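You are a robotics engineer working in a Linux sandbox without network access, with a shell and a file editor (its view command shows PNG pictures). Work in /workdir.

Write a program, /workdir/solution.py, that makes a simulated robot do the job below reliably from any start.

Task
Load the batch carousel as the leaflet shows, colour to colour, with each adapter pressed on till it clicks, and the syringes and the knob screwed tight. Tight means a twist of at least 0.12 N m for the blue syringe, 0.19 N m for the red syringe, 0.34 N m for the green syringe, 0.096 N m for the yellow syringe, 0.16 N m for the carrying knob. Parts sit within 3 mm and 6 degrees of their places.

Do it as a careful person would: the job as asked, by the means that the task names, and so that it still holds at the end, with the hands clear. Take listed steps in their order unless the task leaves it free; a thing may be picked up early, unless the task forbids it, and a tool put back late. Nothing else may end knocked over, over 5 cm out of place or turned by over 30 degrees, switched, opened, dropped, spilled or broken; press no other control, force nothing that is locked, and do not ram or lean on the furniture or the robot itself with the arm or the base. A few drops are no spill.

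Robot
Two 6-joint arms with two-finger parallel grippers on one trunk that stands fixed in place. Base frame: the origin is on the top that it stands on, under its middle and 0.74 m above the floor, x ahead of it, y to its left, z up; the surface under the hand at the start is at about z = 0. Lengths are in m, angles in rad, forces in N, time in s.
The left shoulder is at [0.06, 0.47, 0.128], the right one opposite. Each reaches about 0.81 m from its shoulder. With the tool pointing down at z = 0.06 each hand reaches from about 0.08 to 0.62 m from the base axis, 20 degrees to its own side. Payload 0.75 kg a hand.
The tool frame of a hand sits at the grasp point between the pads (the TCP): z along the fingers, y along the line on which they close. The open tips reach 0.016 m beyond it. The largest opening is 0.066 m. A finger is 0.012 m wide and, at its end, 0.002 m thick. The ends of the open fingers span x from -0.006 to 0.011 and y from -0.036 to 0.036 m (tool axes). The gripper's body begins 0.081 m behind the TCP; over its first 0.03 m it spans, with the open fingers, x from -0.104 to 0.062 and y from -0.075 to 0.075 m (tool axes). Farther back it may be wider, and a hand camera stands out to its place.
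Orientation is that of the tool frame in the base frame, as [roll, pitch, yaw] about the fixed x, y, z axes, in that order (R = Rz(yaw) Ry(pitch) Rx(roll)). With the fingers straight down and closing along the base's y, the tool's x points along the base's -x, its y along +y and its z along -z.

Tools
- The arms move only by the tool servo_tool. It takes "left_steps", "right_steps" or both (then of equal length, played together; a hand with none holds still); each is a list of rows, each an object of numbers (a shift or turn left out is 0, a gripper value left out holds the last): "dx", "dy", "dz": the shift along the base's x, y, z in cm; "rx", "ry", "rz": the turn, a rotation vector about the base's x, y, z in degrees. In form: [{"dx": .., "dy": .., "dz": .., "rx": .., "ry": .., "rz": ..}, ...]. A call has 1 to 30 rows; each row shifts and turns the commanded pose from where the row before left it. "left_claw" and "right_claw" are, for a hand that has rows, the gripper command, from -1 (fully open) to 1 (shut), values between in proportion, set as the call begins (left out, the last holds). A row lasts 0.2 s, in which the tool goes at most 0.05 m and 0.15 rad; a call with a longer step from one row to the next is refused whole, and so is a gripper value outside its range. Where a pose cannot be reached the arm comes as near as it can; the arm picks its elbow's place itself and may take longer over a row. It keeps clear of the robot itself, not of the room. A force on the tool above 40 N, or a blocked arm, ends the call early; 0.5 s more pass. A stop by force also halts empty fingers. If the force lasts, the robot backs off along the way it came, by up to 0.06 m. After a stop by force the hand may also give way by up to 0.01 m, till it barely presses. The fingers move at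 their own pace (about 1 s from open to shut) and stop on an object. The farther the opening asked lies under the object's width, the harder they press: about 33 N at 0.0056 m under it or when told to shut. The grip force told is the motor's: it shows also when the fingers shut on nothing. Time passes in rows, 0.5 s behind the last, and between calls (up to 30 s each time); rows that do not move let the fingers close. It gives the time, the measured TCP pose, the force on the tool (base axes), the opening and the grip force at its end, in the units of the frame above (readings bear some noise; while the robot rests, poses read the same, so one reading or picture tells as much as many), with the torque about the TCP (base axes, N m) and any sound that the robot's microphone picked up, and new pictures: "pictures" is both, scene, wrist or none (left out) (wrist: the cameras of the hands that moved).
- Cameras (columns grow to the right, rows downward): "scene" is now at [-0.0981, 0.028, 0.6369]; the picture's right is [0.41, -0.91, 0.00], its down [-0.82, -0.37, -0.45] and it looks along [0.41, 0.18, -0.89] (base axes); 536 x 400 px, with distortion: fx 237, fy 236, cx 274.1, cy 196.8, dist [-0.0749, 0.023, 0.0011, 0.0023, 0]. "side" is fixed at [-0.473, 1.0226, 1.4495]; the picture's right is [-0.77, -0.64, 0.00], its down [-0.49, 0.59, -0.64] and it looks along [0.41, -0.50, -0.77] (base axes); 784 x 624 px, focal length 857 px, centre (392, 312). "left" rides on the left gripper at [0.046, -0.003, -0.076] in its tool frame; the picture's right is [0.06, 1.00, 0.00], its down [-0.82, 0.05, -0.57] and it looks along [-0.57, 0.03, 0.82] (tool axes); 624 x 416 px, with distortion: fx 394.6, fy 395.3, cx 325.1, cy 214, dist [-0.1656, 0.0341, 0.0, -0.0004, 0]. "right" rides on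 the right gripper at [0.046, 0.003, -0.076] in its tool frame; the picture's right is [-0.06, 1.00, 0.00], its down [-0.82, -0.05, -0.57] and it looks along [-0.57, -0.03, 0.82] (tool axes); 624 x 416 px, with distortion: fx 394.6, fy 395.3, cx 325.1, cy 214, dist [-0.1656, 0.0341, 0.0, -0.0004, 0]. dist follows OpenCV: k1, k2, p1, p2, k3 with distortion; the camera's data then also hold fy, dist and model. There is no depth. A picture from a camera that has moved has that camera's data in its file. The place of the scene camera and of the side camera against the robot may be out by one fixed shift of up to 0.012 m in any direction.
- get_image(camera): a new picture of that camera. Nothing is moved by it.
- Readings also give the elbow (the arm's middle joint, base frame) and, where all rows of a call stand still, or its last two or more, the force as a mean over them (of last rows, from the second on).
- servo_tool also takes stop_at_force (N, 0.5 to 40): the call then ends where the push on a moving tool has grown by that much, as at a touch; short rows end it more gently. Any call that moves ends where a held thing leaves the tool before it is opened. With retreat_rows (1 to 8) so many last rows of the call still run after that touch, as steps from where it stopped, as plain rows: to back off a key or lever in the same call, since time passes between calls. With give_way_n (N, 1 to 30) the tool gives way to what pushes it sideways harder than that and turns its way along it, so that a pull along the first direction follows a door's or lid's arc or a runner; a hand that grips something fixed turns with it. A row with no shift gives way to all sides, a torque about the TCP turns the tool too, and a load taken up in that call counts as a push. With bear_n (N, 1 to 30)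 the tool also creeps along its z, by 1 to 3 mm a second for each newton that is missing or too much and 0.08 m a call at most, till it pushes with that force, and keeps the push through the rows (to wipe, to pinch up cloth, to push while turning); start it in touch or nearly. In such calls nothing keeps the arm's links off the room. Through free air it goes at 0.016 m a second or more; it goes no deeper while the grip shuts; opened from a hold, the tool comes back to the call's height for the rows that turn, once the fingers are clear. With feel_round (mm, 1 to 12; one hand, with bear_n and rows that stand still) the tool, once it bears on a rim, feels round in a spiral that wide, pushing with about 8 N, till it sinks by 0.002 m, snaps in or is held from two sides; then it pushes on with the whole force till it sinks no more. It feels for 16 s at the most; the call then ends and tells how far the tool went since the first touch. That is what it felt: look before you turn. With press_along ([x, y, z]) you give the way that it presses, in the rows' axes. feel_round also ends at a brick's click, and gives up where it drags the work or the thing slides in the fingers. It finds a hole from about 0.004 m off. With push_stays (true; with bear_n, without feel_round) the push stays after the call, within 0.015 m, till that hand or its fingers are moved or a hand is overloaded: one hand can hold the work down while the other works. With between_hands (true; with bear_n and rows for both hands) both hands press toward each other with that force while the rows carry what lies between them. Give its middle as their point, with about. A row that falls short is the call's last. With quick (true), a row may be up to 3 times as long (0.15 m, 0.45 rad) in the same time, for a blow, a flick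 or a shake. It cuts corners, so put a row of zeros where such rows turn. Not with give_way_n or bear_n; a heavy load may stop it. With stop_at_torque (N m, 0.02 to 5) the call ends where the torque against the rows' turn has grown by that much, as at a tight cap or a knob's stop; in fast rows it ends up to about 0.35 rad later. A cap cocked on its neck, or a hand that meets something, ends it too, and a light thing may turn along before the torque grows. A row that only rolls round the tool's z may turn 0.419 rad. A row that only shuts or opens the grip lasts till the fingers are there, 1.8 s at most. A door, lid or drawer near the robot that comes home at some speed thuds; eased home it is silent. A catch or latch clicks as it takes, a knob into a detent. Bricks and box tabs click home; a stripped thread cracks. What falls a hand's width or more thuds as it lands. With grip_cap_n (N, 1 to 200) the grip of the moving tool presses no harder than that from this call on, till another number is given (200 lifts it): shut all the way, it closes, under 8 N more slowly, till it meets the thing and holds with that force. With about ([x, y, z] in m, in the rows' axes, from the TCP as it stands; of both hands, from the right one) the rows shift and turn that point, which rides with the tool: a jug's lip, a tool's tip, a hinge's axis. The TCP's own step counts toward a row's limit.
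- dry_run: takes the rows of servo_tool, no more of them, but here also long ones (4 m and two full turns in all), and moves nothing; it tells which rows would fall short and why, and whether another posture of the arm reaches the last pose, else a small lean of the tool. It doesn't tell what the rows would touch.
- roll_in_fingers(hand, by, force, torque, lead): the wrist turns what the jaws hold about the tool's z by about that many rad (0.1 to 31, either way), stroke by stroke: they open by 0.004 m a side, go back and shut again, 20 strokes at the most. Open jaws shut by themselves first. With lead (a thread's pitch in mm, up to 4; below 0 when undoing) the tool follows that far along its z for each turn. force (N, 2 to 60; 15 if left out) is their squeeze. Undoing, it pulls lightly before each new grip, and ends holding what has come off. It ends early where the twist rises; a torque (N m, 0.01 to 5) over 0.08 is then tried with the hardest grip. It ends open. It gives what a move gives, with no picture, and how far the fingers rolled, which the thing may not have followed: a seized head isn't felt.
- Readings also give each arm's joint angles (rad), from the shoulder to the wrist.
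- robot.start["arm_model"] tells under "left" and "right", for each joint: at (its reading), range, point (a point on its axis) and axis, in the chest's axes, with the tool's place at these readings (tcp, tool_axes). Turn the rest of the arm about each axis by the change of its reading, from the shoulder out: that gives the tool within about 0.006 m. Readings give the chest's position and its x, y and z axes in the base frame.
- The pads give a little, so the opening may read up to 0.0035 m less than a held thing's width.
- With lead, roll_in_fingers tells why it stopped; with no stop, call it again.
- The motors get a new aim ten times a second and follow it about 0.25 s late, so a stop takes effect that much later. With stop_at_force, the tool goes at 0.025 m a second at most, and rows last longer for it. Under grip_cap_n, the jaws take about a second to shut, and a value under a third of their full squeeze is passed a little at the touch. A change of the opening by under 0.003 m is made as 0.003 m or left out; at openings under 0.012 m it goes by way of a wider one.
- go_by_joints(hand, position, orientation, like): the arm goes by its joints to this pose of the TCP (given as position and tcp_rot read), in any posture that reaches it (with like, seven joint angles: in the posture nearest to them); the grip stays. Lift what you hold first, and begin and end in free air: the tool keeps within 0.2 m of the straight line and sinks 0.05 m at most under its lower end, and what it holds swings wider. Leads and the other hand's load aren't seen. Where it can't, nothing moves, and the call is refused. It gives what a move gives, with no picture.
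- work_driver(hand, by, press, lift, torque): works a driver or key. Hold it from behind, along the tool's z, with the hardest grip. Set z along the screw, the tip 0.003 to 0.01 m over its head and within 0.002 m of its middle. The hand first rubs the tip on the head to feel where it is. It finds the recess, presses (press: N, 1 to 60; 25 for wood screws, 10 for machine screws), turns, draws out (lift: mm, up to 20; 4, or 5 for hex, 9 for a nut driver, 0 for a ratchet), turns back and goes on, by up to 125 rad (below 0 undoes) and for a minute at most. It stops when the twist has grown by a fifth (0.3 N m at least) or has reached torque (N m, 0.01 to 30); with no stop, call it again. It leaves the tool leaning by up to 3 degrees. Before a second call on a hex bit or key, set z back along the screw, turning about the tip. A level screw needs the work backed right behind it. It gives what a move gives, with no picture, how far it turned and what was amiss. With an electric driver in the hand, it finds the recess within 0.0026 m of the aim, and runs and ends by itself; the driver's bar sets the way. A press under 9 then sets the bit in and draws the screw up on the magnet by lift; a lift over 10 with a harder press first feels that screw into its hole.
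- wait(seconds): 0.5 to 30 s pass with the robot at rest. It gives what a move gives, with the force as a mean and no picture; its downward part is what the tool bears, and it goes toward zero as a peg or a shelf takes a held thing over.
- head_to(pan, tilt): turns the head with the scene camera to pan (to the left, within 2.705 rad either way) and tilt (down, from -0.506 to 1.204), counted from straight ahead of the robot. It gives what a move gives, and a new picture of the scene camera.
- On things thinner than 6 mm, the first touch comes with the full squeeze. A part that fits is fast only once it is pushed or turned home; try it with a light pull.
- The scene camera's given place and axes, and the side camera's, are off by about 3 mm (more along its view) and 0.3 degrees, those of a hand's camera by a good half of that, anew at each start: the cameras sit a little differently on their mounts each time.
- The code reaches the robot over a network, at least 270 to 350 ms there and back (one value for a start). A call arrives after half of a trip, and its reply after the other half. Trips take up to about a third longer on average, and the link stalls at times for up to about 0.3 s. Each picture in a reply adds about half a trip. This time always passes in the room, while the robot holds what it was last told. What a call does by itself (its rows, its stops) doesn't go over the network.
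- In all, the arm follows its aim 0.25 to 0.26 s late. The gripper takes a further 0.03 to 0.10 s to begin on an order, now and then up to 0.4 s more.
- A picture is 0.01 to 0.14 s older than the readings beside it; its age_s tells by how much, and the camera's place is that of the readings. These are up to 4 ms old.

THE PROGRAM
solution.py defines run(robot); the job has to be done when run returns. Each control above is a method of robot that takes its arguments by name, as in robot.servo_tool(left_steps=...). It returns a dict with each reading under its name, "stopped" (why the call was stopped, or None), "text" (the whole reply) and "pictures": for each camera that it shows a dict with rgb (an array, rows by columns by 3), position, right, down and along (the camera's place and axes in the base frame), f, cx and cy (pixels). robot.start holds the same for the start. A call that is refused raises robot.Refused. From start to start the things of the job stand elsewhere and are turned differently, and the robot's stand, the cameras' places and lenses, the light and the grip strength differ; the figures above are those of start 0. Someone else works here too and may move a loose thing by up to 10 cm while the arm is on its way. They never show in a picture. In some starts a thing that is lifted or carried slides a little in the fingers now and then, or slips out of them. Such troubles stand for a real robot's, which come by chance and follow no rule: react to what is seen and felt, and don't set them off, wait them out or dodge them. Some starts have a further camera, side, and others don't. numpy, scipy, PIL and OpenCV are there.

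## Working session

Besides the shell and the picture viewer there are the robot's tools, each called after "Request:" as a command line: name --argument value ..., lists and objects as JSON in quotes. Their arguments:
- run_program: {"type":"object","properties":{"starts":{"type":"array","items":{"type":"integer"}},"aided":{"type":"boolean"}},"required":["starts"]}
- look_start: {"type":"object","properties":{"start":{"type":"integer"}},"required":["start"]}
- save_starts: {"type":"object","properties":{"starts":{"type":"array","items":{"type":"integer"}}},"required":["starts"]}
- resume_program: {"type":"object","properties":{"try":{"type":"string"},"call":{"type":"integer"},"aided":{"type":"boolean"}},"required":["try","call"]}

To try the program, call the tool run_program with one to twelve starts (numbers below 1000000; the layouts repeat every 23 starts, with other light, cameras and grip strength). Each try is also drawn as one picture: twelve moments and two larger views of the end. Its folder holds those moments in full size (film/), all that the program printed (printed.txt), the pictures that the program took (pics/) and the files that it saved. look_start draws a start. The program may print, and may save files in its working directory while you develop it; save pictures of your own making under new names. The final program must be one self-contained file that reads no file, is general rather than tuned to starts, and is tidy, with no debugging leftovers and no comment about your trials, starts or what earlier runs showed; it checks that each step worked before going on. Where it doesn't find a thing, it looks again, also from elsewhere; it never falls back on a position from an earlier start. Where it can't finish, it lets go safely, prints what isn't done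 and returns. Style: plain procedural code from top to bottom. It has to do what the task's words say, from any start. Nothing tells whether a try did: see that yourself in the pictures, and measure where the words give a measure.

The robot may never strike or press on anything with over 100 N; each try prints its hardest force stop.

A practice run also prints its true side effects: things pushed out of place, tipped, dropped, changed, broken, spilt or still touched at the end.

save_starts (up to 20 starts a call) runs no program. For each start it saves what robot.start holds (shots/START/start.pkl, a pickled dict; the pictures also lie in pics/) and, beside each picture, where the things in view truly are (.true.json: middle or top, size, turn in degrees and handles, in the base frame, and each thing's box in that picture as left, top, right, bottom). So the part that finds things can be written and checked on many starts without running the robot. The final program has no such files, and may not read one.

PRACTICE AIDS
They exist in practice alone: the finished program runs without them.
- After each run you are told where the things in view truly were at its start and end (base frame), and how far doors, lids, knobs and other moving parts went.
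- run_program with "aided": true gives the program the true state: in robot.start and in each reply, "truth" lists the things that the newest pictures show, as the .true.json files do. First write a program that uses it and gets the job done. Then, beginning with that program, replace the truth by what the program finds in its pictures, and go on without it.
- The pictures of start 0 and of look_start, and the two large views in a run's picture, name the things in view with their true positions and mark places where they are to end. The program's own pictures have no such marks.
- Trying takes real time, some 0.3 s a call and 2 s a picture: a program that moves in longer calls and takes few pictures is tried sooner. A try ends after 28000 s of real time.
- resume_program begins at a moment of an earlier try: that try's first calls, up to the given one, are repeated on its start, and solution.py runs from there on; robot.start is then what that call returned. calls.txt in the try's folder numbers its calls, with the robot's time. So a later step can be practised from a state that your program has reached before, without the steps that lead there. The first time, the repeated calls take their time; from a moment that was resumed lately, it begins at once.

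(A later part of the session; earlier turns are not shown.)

```bash
cd /workdir; ls; ls runs | tail -20; wc -l src/* dev/*.py; cat src/p1_base.py src/p2_models.py
```

```text
dev
pics
runs
shots
solution.py
src
start0
v
003_start7
004_start2
005_start2
005_start25
006_start10
006_start17
006_start28
006_start5
007_start17
008_start17
009_start17
010_start17
011_start17
012_start17
013_start17
014_start17
   95 src/p1_base.py
   46 src/p2_models.py
  202 src/p3_vision.py
  180 src/p4_arm.py
   12 dev/a1.py
   26 dev/a10.py
   29 dev/a11.py
   35 dev/a12.py
   22 dev/a13.py
   21 dev/a2.py
   18 dev/a3.py
   22 dev/a4.py
   34 dev/a5.py
   19 dev/a6.py
   30 dev/a7.py
   59 dev/a8.py
   36 dev/a9.py
   34 dev/bundle.py
    9 dev/crop.py
   22 dev/dbg.py
  154 dev/e1.py
   10 dev/grid.py
   16 dev/kin0.py
   25 dev/kin1.py
   20 dev/lg.py
   17 dev/lib.py
   12 dev/mont.py
   11 dev/tr.py
  169 dev/vis0.py
   38 dev/x1.py
   24 dev/xbase.py
 1447 total
import cv2
import numpy as np
from scipy.optimize import least_squares
from scipy.spatial.transform import Rotation

# ---------------------------------------------------------------- poses

UP = np.array([0.0, 0.0, 1.0])


def frame(R=None, p=(0, 0, 0)):
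    T = np.eye(4)
    if R is not None:
        T[:3, :3] = R
    T[:3, 3] = p
    return T


def rot(w):
    return cv2.Rodrigues(np.array(w, float))[0]


def rotvec(R):
    return Rotation.from_matrix(R).as_rotvec()


def rot_y(a):
    c, s = np.cos(a), np.sin(a)
    return np.array([[c, 0, s], [0, 1, 0], [-s, 0, c]])


def rot_z(a):
    c, s = np.cos(a), np.sin(a)
    return np.array([[c, -s, 0], [s, c, 0], [0, 0, 1]])


def inv(T):
    return frame(T[:3, :3].T, -T[:3, :3].T @ T[:3, 3])


def apply(T, points):
    return np.asarray(points, float) @ T[:3, :3].T + T[:3, 3]


def length(v):
    return np.linalg.norm(v, axis=-1)


def unit(v):
    v = np.asarray(v, float)
    return v / np.maximum(length(v), 1e-12)[..., None]


def small(x):
    """The pose of a shift and a rotation vector."""
    return frame(rot(x[3:6]), x[:3])


def six(T):
    return np.r_[T[:3, 3], rotvec(T[:3, :3])]


def moved(T, shift):
    return frame(T[:3, :3], T[:3, 3] + shift)


def raised(T, height):
    return moved(T, UP * height)


def swing(a, b):
    """The least rotation that takes direction a to direction b."""
    axis = np.cross(a, b)
    if length(axis) < 1e-9 and np.dot(a, b) < 0:
        return rot(np.pi * unit(np.cross(a, [0.6, 0.48, 0.64])))
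    return rot(unit(axis) * np.arctan2(length(axis), np.dot(a, b)))


def heading(v):
    return np.arctan2(v[1], v[0])


def level(angle):
    return np.array([np.cos(angle), np.sin(angle), 0.0])


def wrap(angle):
    return (angle + np.pi) % (2 * np.pi) - np.pi


def pointing(yaw, pitch=0.0):
    """Tool axes with the fingers down, then swung out toward the heading yaw by pitch."""
    return rot_z(yaw) @ rot_y(-pitch) @ np.diag([-1.0, 1.0, -1.0])


# ---------------------------------------------------------------- shapes of the parts

RED, GREEN, BLUE, YELLOW, TABLE, WHITE, METAL, GLASS, RUBBER, BLACK = range(10)
COLOURS = {"yellow": YELLOW, "green": GREEN, "red": RED, "blue": BLUE}
PAINT = np.array([[200, 45, 40], [35, 140, 75], [40, 95, 180], [225, 170, 35], [150] * 3,
                  [220] * 3, [160] * 3, [120] * 3, [100] * 3, [40] * 3], float)
TINT = PAINT - PAINT.mean(1, keepdims=True)
RING_ANGLE = {"green": 45, "red": 135, "blue": 225, "yellow": 315}
RING_CIRCLE, PLATE_TOP = 0.0663, 0.018


def solid(*corners):
    """A body of revolution: corners of its profile as (radius, height) in mm, each with the material that follows."""
    a = np.array(corners, float)
    return {"profile": a[:, :2] / 1000, "material": a[:-1, 2].astype(int)}


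def shape_of(kind, c=BLACK):
    if kind == "cup":
        return solid((0, 0, c), (19.5, 0, c), (21, 1.5, c), (21, 24, c), (17.5, 24, c), (15.9, 22.4, c),
                     (15.9, 5, c), (0, 5, c))
    if kind == "vial":
        return solid((0, 0, GLASS), (15, 0, GLASS), (15, 3, c), (15, 33, GLASS), (15, 38, GLASS), (8, 45, GLASS),
                     (8, 49.5, GLASS), (10, 49.5, GLASS), (10, 56, GLASS), (9, 57, METAL), (4.3, 57, RUBBER),
                     (0, 57, RUBBER))
    if kind == "adapter":
        return solid((0, 0, c), (14.25, 0, c), (14.25, 13.5, c), (7, 15.6, WHITE), (7, 21.4, WHITE),
                     (3.2, 21.4, WHITE), (3.2, 29, WHITE), (0, 29, WHITE))
    if kind == "syringe":
        return solid((0, 0, WHITE), (6.05, 0, WHITE), (6.05, 7.5, WHITE), (8.5, 10.8, WHITE), (8.5, 39.8, c),
                     (8.5, 82.4, WHITE), (10.5, 82.4, WHITE), (10.5, 85.4, WHITE), (4.5, 85.4, c), (4.5, 95.7, c),
                     (9.2, 95.7, c), (9.2, 98, c), (0, 98, c))
    return solid((0, 0, METAL), (10, 0, METAL), (10, 17.5, METAL), (7, 21.5, METAL), (7, 48, BLACK), (11, 48, BLACK),
                 (14.5, 51.5, BLACK), (14.5, 66, BLACK), (12, 69.5, BLACK), (0, 69.5, BLACK))


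def ring_place(colour):
    return RING_CIRCLE * level(np.radians(RING_ANGLE[colour])) + UP * PLATE_TOP


CAROUSEL = [(solid((0, 2, METAL), (100, 2, METAL), (100, 17.4, WHITE), (99.4, 18, WHITE), (0, 18, WHITE)), frame()),
            (solid((12, 18, METAL), (12, 34, METAL), (4, 34, METAL), (4, 47, METAL), (3, 48, METAL), (0, 48, METAL)), frame())]
CAROUSEL += [(solid((27.8, 0, c), (27.8, 7.5, c), (22.9, 7.5, c), (21.9, 6.5, c), (21.9, 0, c)),
              frame(None, ring_place(colour))) for colour, c in COLOURS.items()]
```

```bash
cd /workdir; cat src/p3_vision.py src/p4_arm.py
```

```text
# ---------------------------------------------------------------- pictures and outline fitting

def make_view(picture, in_hand):
    """A white-balanced picture with its lens data and each pixel's distance from the fingers."""
    rgb = picture["rgb"].astype(np.float32)
    some = rgb[::3, ::3].reshape(-1, 3)
    bright = some.mean(1)
    grey = (bright > 80) & (some.max(1) < 245) & (np.ptp(some, axis=1) < 0.3 * bright)
    cast = np.median(some[grey] / bright[grey, None], axis=0) if grey.sum() > 200 else np.ones(3)
    image = cv2.GaussianBlur(rgb / cast.astype(np.float32), (0, 0), 0.7)
    dark = (image.max(2) < 75).astype(np.uint8)
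    labels = cv2.connectedComponents(cv2.morphologyEx(dark, cv2.MORPH_OPEN, np.ones((3, 3))))[1]
    fingers = np.unique(np.r_[labels[-1], labels[200:, 0], labels[200:, -1]])
    open_sight = ~np.isin(labels, fingers[fingers > 0] if in_hand else [])
    u, _, v = np.linalg.svd(np.column_stack([picture["right"], picture["down"], picture["along"]]))
    return {"image": image, "free": cv2.distanceTransform(open_sight.astype(np.uint8), cv2.DIST_L2, 3),
            "f": np.array([picture["f"], picture.get("fy", picture["f"])]),
            "centre": np.array([picture["cx"], picture["cy"]]) - 0.5,
            "dist": np.array(picture.get("dist", np.zeros(5)), float), "told": frame(u @ v, picture["position"])}


def project(view, points):
    """Pixels of points given in the camera's frame."""
    x = points[..., :2] / np.maximum(points[..., 2:], 1e-3)
    k1, k2, p1, p2, k3 = view["dist"]
    r2 = np.minimum((x ** 2).sum(-1, keepdims=True), 2.5)
    a, b = x[..., :1], x[..., 1:]
    skew = np.concatenate([2 * p1 * a * b + p2 * (r2 + 2 * a * a), p1 * (r2 + 2 * b * b) + 2 * p2 * a * b], -1)
    return (x * (1 + r2 * (k1 + r2 * (k2 + r2 * k3))) + skew) * view["f"] + view["centre"]


def rays(view, pixels):
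    """Lines of sight of pixels in the camera's frame."""
    pixels = np.asarray(pixels, float)
    x = (pixels - view["centre"]) / view["f"]
    one = np.ones(pixels.shape[:-1] + (1,))
    for _ in range(10):
        x = x + (pixels - project(view, np.concatenate([x, one], -1))) / view["f"]
    return np.concatenate([x, one], -1)


def sample(image, pixels):
    grid = pixels.astype(np.float32).reshape(-1, pixels.shape[-2], 2)
    values = cv2.remap(image, grid, None, cv2.INTER_LINEAR, borderMode=cv2.BORDER_REPLICATE)
    return values.reshape(pixels.shape[:-1] + image.shape[2:])


def cast_rays(sights, bodies):
    """Depth and material that lines of sight meet among (solid, pose in the camera's frame) bodies."""
    depth, material = np.full(len(sights), np.inf), np.full(len(sights), TABLE)
    for body, T in bodies:
        eye, d, profile = -T[:3, :3].T @ T[:3, 3], sights @ T[:3, :3], body["profile"]
        middle = (profile[:, 1].max() + profile[:, 1].min()) / 2
        away = eye - UP * middle
        size = (profile[:, 0] ** 2 + (profile[:, 1] - middle) ** 2).max()
        near = np.nonzero(away @ away - (d @ away) ** 2 / (d * d).sum(1) < size * 1.01)[0]
        if not len(near):
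            continue
        d = d[near]
        (r0, z0), (r1, z1) = profile[:-1].T, profile[1:].T
        flat = np.abs(z1 - z0) < 1e-7
        slope = (r1 - r0) / np.where(flat, 1, z1 - z0)
        r, dr = r0 + slope * (eye[2] - z0), slope * d[:, 2:]
        a = (d[:, :2] ** 2).sum(1, keepdims=True) - dr * dr
        b = (d[:, :2] @ eye[:2])[:, None] - r * dr
        with np.errstate(all="ignore"):
            root = np.sqrt(b * b - a * (eye[:2] @ eye[:2] - r * r))
            t = np.stack([(-b - root) / a, (-b + root) / a])
            z = eye[2] + t * d[:, 2:]
            wall = np.where((t > 0) & (z >= np.minimum(z0, z1)) & (z <= np.maximum(z0, z1)), t, np.inf).min(0)
            t = (z0 - eye[2]) / d[:, 2:]
            r = np.hypot(eye[0] + t * d[:, :1], eye[1] + t * d[:, 1:2])
            face = np.where((t > 0) & (r >= np.minimum(r0, r1)) & (r <= np.maximum(r0, r1)), t, np.inf)
        t = np.where(flat, face, wall)
        first, t = t.argmin(1), t.min(1)
        closer = t < depth[near]
        depth[near[closer]], material[near[closer]] = t[closer], body["material"][first[closer]]
    return depth, material


def outline(view, body, T, gap):
    """Points on a body's rims and side contours, gap pixels apart, with their tangents (its own frame)."""
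    profile, eye, out = body["profile"], -T[:3, :3].T @ T[:3, 3], []
    for i, (r, z) in enumerate(profile):
        density = view["f"][0] / max(length(eye - UP * z), 0.03) / gap
        if r > 0:
            a = np.linspace(0, 2 * np.pi, int(np.clip(2 * np.pi * r * density, 12, 160)), endpoint=False)
            out.append(np.column_stack([r * np.cos(a), r * np.sin(a), a * 0 + z, -np.sin(a), np.cos(a), a * 0]))
        dr, dz = profile[min(i + 1, len(profile) - 1)] - profile[i]
        if abs(dz) < 1e-6:
            continue
        cosine = (dz * r - dr * (z - eye[2])) / (dz * max(length(eye[:2]), 1e-6))
        if abs(cosine) < 1:
            count = max(1, int(np.hypot(dr, dz) * density))
            share = (np.arange(count)[:, None] + 0.5) / count
            for a in heading(eye) + np.arccos(cosine) * np.array([1, -1]):
                step = dr * level(a) + dz * UP
                out.append(np.hstack([r * level(a) + z * UP + share * step, share * 0 + unit(step)]))
    return np.vstack(out)


def edges(view, bodies, use, gap=3.0):
    """Where the first `use` bodies should show a border between two materials."""
    lines = [outline(view, body, T, gap) for body, T in bodies[:use]]
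    owner = np.repeat(np.arange(len(lines)), [len(line) for line in lines])
    own = np.vstack(lines)[:, :3]
    points = np.vstack([apply(T, line[:, :3]) for line, (_, T) in zip(lines, bodies)])
    ahead = points + 1e-4 * np.vstack([line[:, 3:] @ T[:3, :3].T for line, (_, T) in zip(lines, bodies)])
    pixels = project(view, points)
    keep = (points[:, 2] > 0.02) & (pixels > 3).all(1) & (pixels < np.array(view["free"].shape[::-1]) - 4).all(1)
    owner, own, points, ahead, pixels = owner[keep], own[keep], points[keep], ahead[keep], pixels[keep]
    normal = unit((project(view, ahead) - pixels)[:, ::-1] * [1, -1])
    sights = points / points[:, 2:]
    across = unit(np.cross(ahead / ahead[:, 2:] - sights, UP)) / view["f"][0]
    depth, material = cast_rays(np.vstack([sights + k * across for k in (-0.05, 0.05, -2.5, 2.5)]), bodies)
    depth, material = depth.reshape(4, -1), material.reshape(4, -1)
    look = np.where(material[:2].min(0) < TABLE, np.minimum(material, TABLE), material)
    keep = (depth[:2].min(0) > points[:, 2] - 0.003) & (look[0] != look[1]) & (look[:2] == look[2:]).all(0)
    keep &= (material[:2].min(0) < TABLE) | (material[:2] != GLASS).all(0)
    before, after = material[0, keep], material[1, keep]
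    tinted = np.minimum(before, after) < TABLE
    step = PAINT[after, 0] - PAINT[before, 0]
    return {"owner": owner[keep], "own": own[keep], "pixels": pixels[keep], "normal": normal[keep], "tinted": tinted,
            "contrast": np.where(tinted[:, None], unit(TINT[after] - TINT[before]), np.sign(step)[:, None] / 3),
            "signed": tinted | ((before != METAL) & (after != METAL)) | (np.maximum(before, after) >= RUBBER)}


def find_edges(view, edge, reach):
    """The picture's nearest matching border along each edge normal, with a weight."""
    s = np.arange(-reach - 1.5, reach + 1.6, 0.5)
    pixels = edge["pixels"][:, None] + s[None, :, None] * edge["normal"][:, None]
    values = (sample(view["image"], pixels) * edge["contrast"][:, None]).sum(2)
    rise, s = (values[:, 4:] - values[:, :-4]) / 2, s[2:-2]
    rise = np.where(edge["signed"][:, None], rise, np.abs(rise))
    peak = (rise[:, 1:-1] >= rise[:, :-2]) & (rise[:, 1:-1] > rise[:, 2:]) & (sample(view["free"], pixels)[:, 3:-3] > 4)
    score = np.where(peak, rise[:, 1:-1], 0) * np.exp(-0.5 * (s[1:-1] / (0.8 * reach)) ** 2)
    j, i = score.argmax(1) + 1, np.arange(len(score))
    a, b, c = rise[i, j - 1], rise[i, j], rise[i, j + 1]
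    offset = s[j] + 0.5 * np.clip(0.5 * (a - c) / np.minimum(a - 2 * b + c, -1e-6), -1, 1)
    return edge["pixels"] + offset[:, None] * edge["normal"], np.where(score.max(1) > 3, np.minimum(b / 12, 1), 0)


def fit_outline(view, scene, spread, use, reaches=(10, 6, 3, 2), start=None):
    """Fits the numbers x of scene(x), a list of bodies, to the picture; spread tells how far from 0 they may lie.

    Gives x, the share of the outline that matches, and the number of outline points in sight."""
    spread = np.array(spread, float)
    x = np.zeros(len(spread)) if start is None else np.array(start, float)
    for reach in reaches:
        edge = edges(view, scene(x), use)
        if len(edge["owner"]) < 8:
            return x, 0.0, 0
        found, weight = find_edges(view, edge, reach)

        def misses(numbers):
            poses = np.array([T for _, T in scene(numbers)[:use]])[edge["owner"]]
            points = np.einsum("nij,nj->ni", poses[:, :3, :3], edge["own"]) + poses[:, :3, 3]
            return ((project(view, points) - found) * edge["normal"]).sum(1)

        miss = misses(x)
        slopes = np.column_stack([misses(x + d) - miss for d in np.diag(spread / 1000)]) * 1000
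        step = np.zeros(len(x))
        for k in range(6):
            w = weight / (1 + ((miss + slopes @ step) / max(0.6, reach / 3 * 0.8 ** k)) ** 2) ** 2
            step = -np.linalg.solve(slopes.T @ (slopes * w[:, None]) + np.eye(len(x)),
                                    slopes.T @ (w * miss) + x / spread)
        x = x + step * spread
    in_sight = sample(view["free"], edge["pixels"]) > 4
    matches = (np.abs(miss + slopes @ step) < 1.2) & (weight > 0) & in_sight
    return x, matches.sum() / max(in_sight.sum(), 1), in_sight.sum()


def best_turn(view, bodies, use, reach):
    """The small turn of the camera's frame that lays an outline best on the picture, sought over reach pixels."""
    edge = edges(view, bodies, use, gap=7)
    if len(edge["owner"]) < 8:
        return frame()
    best = np.zeros(2)
    for step, span in ((3, reach), (1, 3)):
        steps = np.arange(-span, span + 1, step)
        shifts = np.stack(np.meshgrid(steps, steps), -1).reshape(-1, 2) + best
        pixels, half = edge["pixels"] + shifts[:, None], (step / 2 + 1) * edge["normal"]
        rise = ((sample(view["image"], pixels + half) - sample(view["image"], pixels - half)) * edge["contrast"]).sum(2)
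        rise = np.clip(np.where(edge["signed"], rise, 0.3 * np.abs(rise)), -40, 40)
        best = shifts[(rise * (sample(view["free"], pixels) > 3)).sum(1).argmax()]
    middle = edge["pixels"].mean(0)
    return frame(swing(rays(view, middle), rays(view, middle + best)))


def placed(T, bodies):
    return [(body, T @ pose) for body, pose in bodies]


def carousel_in_view(view, guess, reach):
    """The carousel's pose in the camera's frame, from a rough guess, and how well it fits."""
    for span in (reach, 12):
        guess = best_turn(view, placed(guess, CAROUSEL), len(CAROUSEL), span) @ guess
    x, quality, _ = fit_outline(view, lambda x: placed(guess @ small(x), CAROUSEL), [0.01] * 3 + [0.06] * 3,
                                len(CAROUSEL), (16, 12, 8, 5, 3, 2))
    return guess @ small(x), quality


# ---------------------------------------------------------------- the arms

SHOULDER = {"left": np.array([0.06, 0.47, 0.128]), "right": np.array([0.06, -0.47, 0.128])}
UPPER_ARM, FOREARM, HAND, CRANK = np.hypot(0.3, 0.06), 0.3, 0.1997, np.arctan2(0.06, 0.3)
JOINT_LOW = np.array([-2.9, -1.7, 0.42, -2.6, 0.2, -3.0])
JOINT_HIGH = np.array([2.9, 1.17, 2.95, 2.6, 2.1, 3.0])
JOINT_PLAY = np.array([4.5, 8.5, 8.5, 4.0, 4.0, 4.5]) / 1000
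OPENING = 0.066
LENS = np.array([0.046, 0.0, -0.076])

state = {}


def chain(hand, q):
    """The tool's pose at joint angles q, with a point on each joint's axis and the axes."""
    turret = rot_z(q[0])
    forearm = turret @ rot_y(q[1] + q[2])
    elbow = SHOULDER[hand] + UPPER_ARM * (turret @ rot_y(q[1] + CRANK))[:, 2]
    wrist = elbow + FOREARM * forearm[:, 2]
    rolled = forearm @ rot_z(q[3])
    R = rolled @ rot_y(q[4]) @ rot_z(q[5])
    return (frame(R, wrist + HAND * R[:, 2]), np.array([SHOULDER[hand], SHOULDER[hand], elbow, wrist, wrist, wrist]),
            np.array([UP, turret[:, 1], turret[:, 1], forearm[:, 2], rolled[:, 1], R[:, 2]]))


def forward(hand, q):
    return chain(hand, q)[0]


def backward(hand, T):
    """Joint angles for a tool pose, elbow up; the arm is stretched where the pose is out of reach."""
    wrist = T[:3, 3] - HAND * T[:3, 2] - SHOULDER[hand]
    lean = np.arccos(wrist[2] / length(wrist))
    d = np.clip(length(wrist), 0.02, UPPER_ARM + FOREARM - 1e-6)
    shoulder = lean - np.arccos((UPPER_ARM ** 2 + d * d - FOREARM ** 2) / (2 * UPPER_ARM * d)) - CRANK
    forearm = lean + np.arccos((FOREARM ** 2 + d * d - UPPER_ARM ** 2) / (2 * FOREARM * d))
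    M = (rot_z(heading(wrist)) @ rot_y(forearm)).T @ T[:3, :3]
    return np.array([heading(wrist), shoulder, forearm - shoulder, np.arctan2(M[1, 2], M[0, 2]),
                     np.arccos(np.clip(M[2, 2], -1, 1)), np.arctan2(M[2, 1], -M[2, 0])])


def told_pose(hand):
    reading = state["reading"]
    return frame(Rotation.from_euler("xyz", reading[hand + "_tcp_rot"]).as_matrix(), reading[hand + "_position"])


def joints(hand):
    return state["joints"][hand].copy()


def true_pose(hand, q, errors=None):
    """The tool's real pose at read joint angles. Errors: six joint offsets, the base's shift, the camera's seat."""
    errors = state["errors"][hand] if errors is None else errors
    return moved(forward(hand, q + errors[:6]), errors[6:9])


def tool(hand):
    return true_pose(hand, joints(hand))


def joints_for(hand, T):
    errors = state["errors"][hand]
    q = backward(hand, moved(T, -errors[6:9])) - errors[:6]
    q[5] = wrap(q[5])
    return q


def in_range(q):
    return bool((q >= JOINT_LOW).all() and (q <= JOINT_HIGH).all())


def width(hand):
    return state["reading"][hand + "_width"]


def ask(control, **arguments):
    """Calls a control of the robot and keeps its readings."""
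    reply = getattr(state["robot"], control)(**arguments)
    if "left_position" in reply:
        note_readings(reply)
    return reply


def note_readings(reply):
    state["reading"] = reply
    state["joints"] = {hand: backward(hand, told_pose(hand)) for hand in SHOULDER}


def play(hand, path, **options):
    """Shifts the arm's command along a list of joint angles; gives why it was stopped, if it was."""
    poses = [forward(hand, q) for q in path]
    rows = []
    for a, b in zip(poses, poses[1:]):
        step = np.r_[(b[:3, 3] - a[:3, 3]) * 100, np.degrees(rotvec(b[:3, :3] @ a[:3, :3].T))]
        parts = int(max(length(step[:3]) / 4.9, length(step[3:]) / 8.5)) + 1
        rows += [dict(zip(("dx", "dy", "dz", "rx", "ry", "rz"), (step / parts).round(4).tolist()))] * parts
    pictures = options.pop("pictures", "none")
    while rows:
        batch, rows = rows[:30], rows[30:]
        reply = ask("servo_tool", **{hand + "_steps": batch}, pictures="none" if rows else pictures, **options)
        if reply["stopped"]:
            return reply["stopped"]
    return None


def paced(hand, way, speed):
    """A dense list of joint angles thinned to one a row, easing in and out."""
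    poses = [forward(hand, q) for q in way]
    cost = [max(length(b[:3, 3] - a[:3, 3]) / (0.2 * speed), length(rotvec(b[:3, :3] @ a[:3, :3].T)) / 0.135, 1e-6)
            for a, b in zip(poses, poses[1:])]
    passed = np.r_[0, np.cumsum(cost)]
    count = int(passed[-1]) + (3 if passed[-1] > 1 else 1)
    rates = np.minimum(np.minimum(np.arange(count) + 1, count - np.arange(count)) / 3, 1)
    marks = np.r_[0, np.cumsum(rates)] / rates.sum() * passed[-1]
    return np.column_stack([np.interp(marks, passed, column) for column in np.transpose(way)])


def follow(hand, way, speed=0.2, **options):
    """Moves along joint angles, leading each joint by its friction play and easing the lead off at the end."""
    path = paced(hand, way, speed)
    moving = np.ptp(path, axis=0) > 0.0009
    lead = np.sign(np.diff(path, axis=0)) * JOINT_PLAY * moving
    path[:, ~moving] = path[0, ~moving]
    return play(hand, [path[0], *(path[1:] + lead), path[-1] + lead[-1], path[-1] + lead[-1], path[-1]], **options)


def joint_line(a, b):
    return np.linspace(a, b, int(np.abs(b - a).max() / 0.08) + 2)


def straight_line(hand, a, b):
    """Joint angles that take the tool straight from joint angles a to b."""
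    A, B = forward(hand, a), forward(hand, b)
    turn = rotvec(B[:3, :3] @ A[:3, :3].T)
    count = int(max(length(B[:3, 3] - A[:3, 3]) / 0.01, length(turn) / 0.08)) + 2
    return np.unwrap([backward(hand, frame(rot(turn * s) @ A[:3, :3], A[:3, 3] + s * (B[:3, 3] - A[:3, 3])))
                      for s in np.linspace(0, 1, count)], axis=0)


def off_by(hand, T):
    """How far the tool is from a pose, in m; a degree counts as much as a millimetre."""
    miss = six(inv(tool(hand)) @ T)
    return max(length(miss[:3]), length(miss[3:]) * 0.057)


def go_straight(hand, T, speed=0.1, within=None, **options):
    """Moves straight to a pose; with `within`, corrects till the tool is that near."""
    for _ in range(5):
        stopped = follow(hand, straight_line(hand, joints(hand), joints_for(hand, T)), speed, **options)
        if stopped or within is None or off_by(hand, T) < within:
            break
    return stopped


def set_fingers(hand, opening, **options):
    claw = float(np.clip(1 - 2 * opening / OPENING, -1, 1))
    return ask("servo_tool", **{hand + "_steps": [{}], hand + "_claw": claw}, pictures="none", **options)


def camera_pose(hand, view, errors=None):
    errors = state["errors"][hand] if errors is None else errors
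    return true_pose(hand, view["joints"], errors) @ small(errors[9:]) @ view["mount"]


def snap(hand):
    """A new picture of a hand's camera, with the camera's real pose in the tool's frame and in the room."""
    picture = ask("get_image", camera=hand)["pictures"][hand]
    view = make_view(picture, True)
    view["mount"] = state["mount"][hand]
    view["joints"] = state["joints"][hand] = backward(hand, view["told"] @ inv(view["mount"]))
    view["pose"] = camera_pose(hand, view)
    view["in_tool"] = small(state["errors"][hand][9:]) @ view["mount"]
    return view


def looking_at(point, R, distance):
    """The tool pose with axes R that shows a point between the fingers, that far from the camera."""
    return frame(R, point - R @ (LENS + distance * unit([-0.33, 0, 0.94])))
```

```bash
cd /workdir; cat dev/lib.py dev/dbg.py dev/e1.py; cat solution.py
```

```text
import sys,glob; sys.path.insert(0,'/workdir/dev')
from dbg import *
for _f in sorted(glob.glob('/workdir/src/p[1-9]*.py')): exec(compile(open(_f).read(),_f,'exec'))
def draw(view,bodies,use=None,sc=2,im=None,col=(255,0,255)):
    if im is None: im=cv2.resize(np.clip(view['image'],0,255).astype(np.uint8)[:,:,::-1],None,fx=sc,fy=sc,interpolation=cv2.INTER_CUBIC).copy()
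    if bodies:
        for p in edges(view,bodies,use or len(bodies))['pixels']:
            cv2.circle(im,(int(((p[0]+.5)*sc-.5)*16),int(((p[1]+.5)*sc-.5)*16)),12,col,-1,cv2.LINE_AA,4)
    return im
def mounts(L):
    note_readings(L[0][3]); state['mount']={h:inv(told_pose(h))@make_view(pic(L[0][3],h),True)['told'] for h in SHOULDER}
def view_of(r,h,errors=None):
    v=make_view(pic(r,h),h!='scene')
    if h=='scene': return v
    v['mount']=state['mount'][h]; v['joints']=backward(h,v['told']@inv(v['mount']))
    if errors is not None: v['pose']=camera_pose(h,v,errors); v['in_tool']=small(errors[9:])@v['mount']
    return v
import pickle,os,time,json,numpy as np,cv2
np.set_printoptions(precision=2,suppress=True,linewidth=200)
class Spy:
    def __init__(s,robot):
        s.r=robot; s.start=robot.start; s.Refused=robot.Refused; s.n=0; s.f=open('log.pkl','wb'); s.tag=''; s.keep('start',{},robot.start)
    def keep(s,name,k,r):
        r=dict(r)
        if r.get('pictures'): r['pictures']={c:dict(p,rgb=cv2.imencode('.png',p['rgb'],[cv2.IMWRITE_PNG_COMPRESSION,1])[1]) for c,p in r['pictures'].items()}
        pickle.dump((name,s.tag,k,r),s.f); s.f.flush()
    def __getattr__(s,name):
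        def f(**k):
            r=getattr(s.r,name)(**k); s.n+=1; s.keep(name,k,r); return r
        return f
def load(path):
    L=[]; f=open(path if path.endswith('.pkl') else path+'/log.pkl','rb')
    while True:
        try: L.append(pickle.load(f))
        except Exception: break
    return L
def pic(r,c):
    p=r['pictures'][c]; return dict(p,rgb=cv2.imdecode(p['rgb'],1)) if p['rgb'].ndim<3 else p
def show(x): return np.r_[x[:3]*1000,np.degrees(x[3:])]
from lib import *
def begin(robot):
    state.update(robot=Spy(robot),reading=robot.start,errors={h:np.zeros(15) for h in SHOULDER}); note_readings(robot.start) if 'left_position' in robot.start else ask('wait',seconds=.5)
    if 'left' in robot.start.get('pictures',{}) and 'right' in robot.start['pictures']: state['mount']={h:inv(told_pose(h))@make_view(robot.start['pictures'][h],True)['told'] for h in SHOULDER}
def tag(t): state['robot'].tag=t
def goj(h,T,**k): return follow(h,joint_line(joints(h),joints_for(h,T)),**k)
def az(h,p): return heading(np.array(p)-SHOULDER[h])
def calib_left(C):
    h='left'; c=C[:3,3]+UP*.024; a=az(h,c); D=[]
    goj(h,frame(pointing(a),[c[0],c[1],.25]))
    for yaw,pitch,d in ((0,0,.28),(0,-25,.22),(90,-25,.25),(90,20,.25),(0,20,.25),(-90,20,.25),(-90,-25,.25)):
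        goj(h,looking_at(c,pointing(a+np.radians(yaw),np.radians(pitch)),d)); tag('cal'); v=snap(h)
        T,q=carousel_in_view(v,inv(v['pose'])@C,60)
        if q>.7: D.append(({k:v[k] for k in('joints','mount')},T))
    sig=np.r_[1e-6,.008,.008,.05,.05,.05,1e-6,1e-6,.003,[.002]*3,[.003]*3,.02,.02,1e-6,1e-6,1e-6,.05]
    def res(x,pr=True):
        y=x*sig; R=np.array([six(v['mount']@inv(camera_pose(h,v,y[:15]))@C@small(y[15:])@inv(T)@inv(v['mount'])) for v,T in D])
        return np.r_[(R/([.0004]*3+[.002]*3)).ravel(),x] if pr else R
    s=least_squares(res,np.zeros(21)); y=s.x*sig; state['errors'][h]=y[:15]; state['C']=C@small(y[15:])
    print('cal',len(D),show(np.sqrt((res(s.x,False)**2).mean(0))),np.degrees(y[:6]),y[6:9]*1000,show(y[9:15]))
def locate(h,body,P,others=(),reach=30,name=''):
    tag('locate '+name); v=snap(h); Wi=inv(v['pose']); T=best_turn(v,[(body,Wi@P)],1,reach)@Wi@P
    p=(v['pose']@T)[:3,3]; o=v['pose'][:3,3]; p=o+(p-o)*(P[2,3]-o[2])/(p[2]-o[2]); P1=frame(P[:3,:3],p)
    x,q,n=fit_outline(v,lambda x:[(body,Wi@moved(P1,x))]+placed(Wi,others),[.005,.005,.0003],1,(8,5,3,2))
    print('locate',name,(moved(P1,x)[:3,3]*1000),round(q,2),n); return moved(P1,x)
def in_hand(h,body,G,name=''):
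    tag('held '+name); v=snap(h); Ci=inv(v['in_tool']); m=frame(None,inv(G)[:3,3])
    f=lambda x:small(x)@G
    x,q,n=fit_outline(v,lambda x:[(body,Ci@f(x))],[.003,.003,.003,.02,.05,1e-5],1,(20,12,8,5,3,2))
    print('held',name,show(x),round(q,2),n,'width',width(h)); cv2.imwrite(f'held_{state["robot"].n}.png',draw(v,[(body,Ci@f(x))])); return f(x)
def report(h,T,name):
    r=state['reading']; A=tool(h); print(name,state['robot'].n,'err',show(np.r_[A[:3,3]-T[:3,3],rotvec(A[:3,:3]@T[:3,:3].T)]),'F',r[h+'_contact_force'],'w',width(h),r['stopped'])
def keep(): pickle.dump({k:v for k,v in state.items() if k not in('robot','reading','joints')},open(f'state_{state["robot"].n}.pkl','wb')); print('STATE',state['robot'].n)
def restore(p): state.update(pickle.load(open(p,'rb')))
def truth(names):
    r=ask('get_image',camera='scene')
    for t in r['truth']:
        if any(n in t['name'] for n in names): print('   truth',t['name'],t['centre'],t['yaw'],t['tilt'])
def calib_right():
    h='right'; C=state['C']; c=C[:3,3]+UP*.024; a=az(h,c); D=[]
    goj(h,frame(pointing(a),[.28,-.15,.25]))
    for daz,tilt,spin in ((0,42,0),(-15,45,60),(0,55,0),(12,45,-60)):
        R=pointing(a+np.radians(daz),np.radians(tilt-19.3)); R=rot(R@unit([-.33,0,.94])*np.radians(spin))@R
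        for d in np.arange(.3,.6,.02):
            T=looking_at(c,R,d)
            if in_range(joints_for(h,T)): break
        else: print('unreachable'); continue
        goj(h,T); tag('cal'); v=snap(h); T,q=carousel_in_view(v,inv(v['pose'])@C,60); print('R',d,q)
        if q>.7: D.append(({k:v[k] for k in('joints','mount')},T))
    sig=np.r_[.02,.006,.006,.05,.05,.05,.008,.008,.003,[.002]*3,[.003]*3]
    def res(x,pr=True):
        y=x*sig; R=np.array([six(inv(C)@camera_pose(h,v,y)@T) for v,T in D])
        return np.r_[(R/([.0008]*3+[.004]*3)).ravel(),x] if pr else R
    s=least_squares(res,np.zeros(15)); y=s.x*sig; state['errors'][h]=y
    print('cal',len(D),show(np.sqrt((res(s.x,False)**2).mean(0))),np.degrees(y[:6]),y[6:9]*1000,show(y[9:15]))
    goj(h,frame(pointing(a),[.28,-.15,.25]))
def lying(p,a,mid,tilt=0):
    R=rot_z(a)@rot_y(np.pi/2-tilt); return frame(R,np.array(p)-R[:,2]*mid)
def locate_lying(h,body,P,mid,reach=30,name=''):
    tag('locate '+name); v=snap(h); Wi=inv(v['pose']); T=best_turn(v,[(body,Wi@P)],1,reach)@Wi@P
    p=apply(v['pose']@T,UP*mid); o=v['pose'][:3,3]; p=o+(p-o)*(apply(P,UP*mid)[2]-o[2])/(p[2]-o[2]); a=heading(P[:3,2]); t=np.arcsin(P[2,2])
    f=lambda x:lying(p+x[:3],a+x[3],mid,t+x[4])
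    x,q,n=fit_outline(v,lambda x:[(body,Wi@f(x))],[.005,.005,.002,.1,.05],1,(12,8,5,3,2))
    print('locate',name,(p+x[:3])*1000,np.degrees([a+x[3],t+x[4]]),round(q,2),n); cv2.imwrite(f'loc_{state["robot"].n}.png',draw(v,[(body,Wi@f(x))])); return f(x)
def stack(h,col,tr):
    C=state['C']; ring=apply(C,ring_place(col))
    for kind,name,gz,seat,over in (('cup',' vial cup',.026,0,.0075),('vial',' vial',.040,.005,.019),('adapter',' vial adapter',.018,.0525,.0095)):
        body=shape_of(kind,COLOURS[col]); P=frame(None,tr[col+name]['centre'][:2]+[0]); R=pointing(az(h,P[:3,3]))
        goj(h,frame(R,P[:3,3]+UP*.16)); go_straight(h,frame(R,P[:3,3]+UP*(gz+.05)))
        P=locate(h,body,P,reach=60,name=kind); T=frame(R,P[:3,3]+UP*gz)
        go_straight(h,raised(T,.01)); go_straight(h,T,within=.0012); G=inv(tool(h))@P
        set_fingers(h,0); go_straight(h,raised(T,.13)); G=in_hand(h,body,G,kind)
        R=pointing(az(h,ring)); R=swing(R@G[:3,2],UP)@R; T=frame(R,ring+UP*seat-R@G[:3,3])
        goj(h,frame(R,[*T[:2,3],.17])); go_straight(h,raised(T,over+.008),within=.0008)
        go_straight(h,raised(T,-.002),speed=.03); report(h,T,'down'); print(state['reading'].get('heard'))
        for k in range(5):
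            if kind!='adapter' or state['reading'].get('heard'): break
            go_straight(h,raised(tool(h),-.004),speed=.03); report(h,T,'more'); print(state['reading'].get('heard'))
        set_fingers(h,.066); go_straight(h,frame(R,[*T[:2,3],.17]))
    truth([col+' vial'])
def plan_meet(G,gz):
    best=None
    for x in (.25,.32):
      for y in (-.05,.0,.05):
        for hd in (60,80,100,120):
          for el in (35,45,55):
            a=level(np.radians(hd))*np.cos(np.radians(el))+UP*np.sin(np.radians(el))
            zr=unit(-UP+a*a[2]); s=np.sign(G[0,2]); TR=frame(np.column_stack([s*a,np.cross(zr,s*a),zr]),[x,y,.22]); P=TR@G
            for f in (1,-1):
                zl=-P[:3,2]; yl=unit(np.cross(np.cross(zl,zr),zl))*f; TL=frame(np.column_stack([np.cross(yl,zl),yl,zl]),apply(P,UP*gz))
                qs=[joints_for('right',TR),joints_for('left',TL),joints_for('left',TL@frame(None,[0,0,-.08]))]
                m=min(min((q-JOINT_LOW).min(),(JOINT_HIGH-q).min()) for q in qs)
                if best is None or m>best[0]: best=(m,TR,TL,(x,y,hd,el,f),qs)
    print('meet',best[0],best[3],best[4][0],best[4][1]); return best[1],best[2]
def handover(body,GR,gz,opening):
    TR,TL=plan_meet(GR,gz); goj('right',TR); goj('right',TR); h='left'
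    P=tool('right')@GR; rel=inv(TR@GR)@TL; back=frame(None,[0,0,-.07])
    goj(h,P@rel@back); report(h,P@rel@back,'front')
    for d in (.035,0):
        tag('meet'); v=snap(h); Wi=inv(v['pose']); mid=frame(None,UP*.06); f=lambda x:P@mid@small(x)@inv(mid)
        x,q,n=fit_outline(v,lambda x:[(body,Wi@f(x))],[.005,.005,.005,.02,.02,1e-5],1,(20,12,8,5,3,2)); print('meet',show(x),q,n); P=f(x)
        cv2.imwrite(f'meet_{state["robot"].n}.png',draw(v,[(body,Wi@P)]))
        if d==0: set_fingers(h,opening)
        T=P@rel@frame(None,[0,0,-d]); go_straight(h,T,speed=.06,within=.001); report(h,T,'in')
    snap(h); keep(); set_fingers(h,0); report(h,T,'shut'); G=inv(tool(h))@P; snap(h)
    set_fingers('right',.05); report(h,T,'given'); go_straight('right',tool('right')@frame(None,[0,0,-.07])); goj('right',frame(pointing(.5),[.28,-.3,.25]))
    return in_hand(h,body,G)
def tl(r,names):
    return ' '.join(f"{t['name'].split()[-1][:3]} z{t['centre'][2]*1000:.0f} y{t['yaw']:.0f} t{t['tilt']}" for t in r.get('truth',[]) if any(n in t['name'] for n in names))
def turn(h,deg,n=4,**k):
    z=told_pose(h)[:3,2]
    return ask('servo_tool',**{h+'_steps':[dict(zip(('rx','ry','rz'),(z*deg/n).tolist()))]*n+[{}]},pictures='none',**k)
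def line(r,names,h='left'):
    print(state['robot'].n,np.degrees(joints(h)[5]).round(1),(tool(h)[:3,3]*1000).round(1),r[h+'_ft_torque'][2],r[h+'_contact_force'],width(h),r.get('heard'),r['stopped'],tl(r,names))
def stack_bodies(c): return [(shape_of('adapter',c),frame(None,UP*-.0214)),(shape_of('vial',c),frame(None,UP*(-.0214-.0475))),(shape_of('syringe',c),frame())]
def plan_hold(G,gz,j6=-1.5):
    best=None
    for x in (.25,.32):
      for y in (-.05,.0,.05):
        for hd in (60,80,100,120):
          for el in (45,55,65):
            a=level(np.radians(hd))*np.cos(np.radians(el))+UP*np.sin(np.radians(el)); zr=unit(-UP+a*a[2])
            TR=frame(np.column_stack([-a,np.cross(zr,-a),zr]),[x,y,.2]); P=frame(swing(UP,a),TR[:3,3]-a*gz)
            for it in range(2):
                q=joints_for('left',P@inv(G)); P=P@frame(rot_z(q[5]-j6))
            TL=P@inv(G); qs=[joints_for('left',TL),joints_for('right',TR),joints_for('right',TR@frame(None,[0,0,-.08]))]
            m=min(min((q-JOINT_LOW).min(),(JOINT_HIGH-q).min()) for q in qs)
            if best is None or m>best[0]: best=(m,TR,TL,(x,y,hd,el),qs)
    print('hold',best[0],best[3],best[4][0],best[4][1]); return best[1],best[2]
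def hold_stack(c,G):
    gz=-.0214+.007; TR,TL=plan_hold(G,gz); goj('left',TL); goj('left',TL); h='right'; B=stack_bodies(c)
    P=tool('left')@G; rel=inv(TL@G)@TR; set_fingers(h,.066); goj(h,P@rel@frame(None,[0,0,-.08]))
    for d in (.035,0):
        tag('hold'); v=snap(h); Wi=inv(v['pose']); f=lambda x:P@small(x)
        x,q,n=fit_outline(v,lambda x:placed(Wi@f(x),B),[.005,.005,.005,.02,.02,1e-5],3,(20,12,8,5,3,2)); print('hold',show(x),q,n); P=f(x)
        cv2.imwrite(f'meet_{state["robot"].n}.png',draw(v,placed(Wi@P,B)))
        T=P@rel@frame(None,[0,0,-d]); go_straight(h,T,speed=.06,within=.001); report(h,T,'in')
    set_fingers(h,0); report(h,T,'shut'); snap(h); keep()

def hold2(c,G,gz,cap=200,deep=0):
    TR,TL=plan_hold(G,gz); goj('left',TL); goj('left',TL); h='right'; B=stack_bodies(c)
    P=tool('left')@G; rel=inv(TL@G)@TR; goj(h,P@rel@frame(None,[0,0,-.07]))
    for d in (.03,-deep):
        tag('hold'); v=snap(h); Wi=inv(v['pose']); f=lambda x:P@small(x)
        x,q,n=fit_outline(v,lambda x:placed(Wi@f(x),B),[.005,.005,.005,.02,.02,1e-5],3,(20,12,8,5,3,2)); P=f(x)
        T=P@rel@frame(None,[0,0,-d]); go_straight(h,T,speed=.06,within=.001)
    set_fingers(h,0,grip_cap_n=cap); ask('wait',seconds=1); report(h,T,'shut'); snap(h)
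def tz(r,h='left'): return round(-np.array(r[h+'_ft_torque'])@told_pose(h)[:3,2],3)
def twist_test():
    for tq in (.25,.35,.45,.55,.7):
        q0=joints('left')[5]; t0=tz(state['reading']); r=turn('left',24,12,stop_at_torque=round(max(tq-t0,.05),2)); a=tz(r); st=r['stopped']; dq=np.degrees(joints('left')[5]-q0)
        print(' aim',tq,'from',t0,'turned',dq.round(1),'now',a,[tz(ask('wait',seconds=.5)) for _ in range(3)],st,width('right'),r['right_grasp_force'],r['left_contact_force'],r.get('heard'))
        if not st: break
    set_fingers('right',.066,grip_cap_n=200); go_straight('right',tool('right')@frame(None,[0,0,-.07]))
import sys; sys.path.insert(0,'/workdir/dev')
from e1 import *
def run(robot):
    begin(robot); restore('/workdir/runs/010_start17/state_35.pkl'); h='left'; N=['green']; G=state['G']
    print([tz(ask('wait',seconds=.5)) for _ in range(8)])
    for name,gz,cap,deep in (('vial',-.0689+.02,24,0),('adapter',-.0144,24,0),('vial tip',-.0689+.02,24,-.008),('vial',-.0689+.02,200,0),('adapter',-.0144,200,0)):
        print(name,cap); hold2(GREEN,G,gz,cap,deep); twist_test()
```

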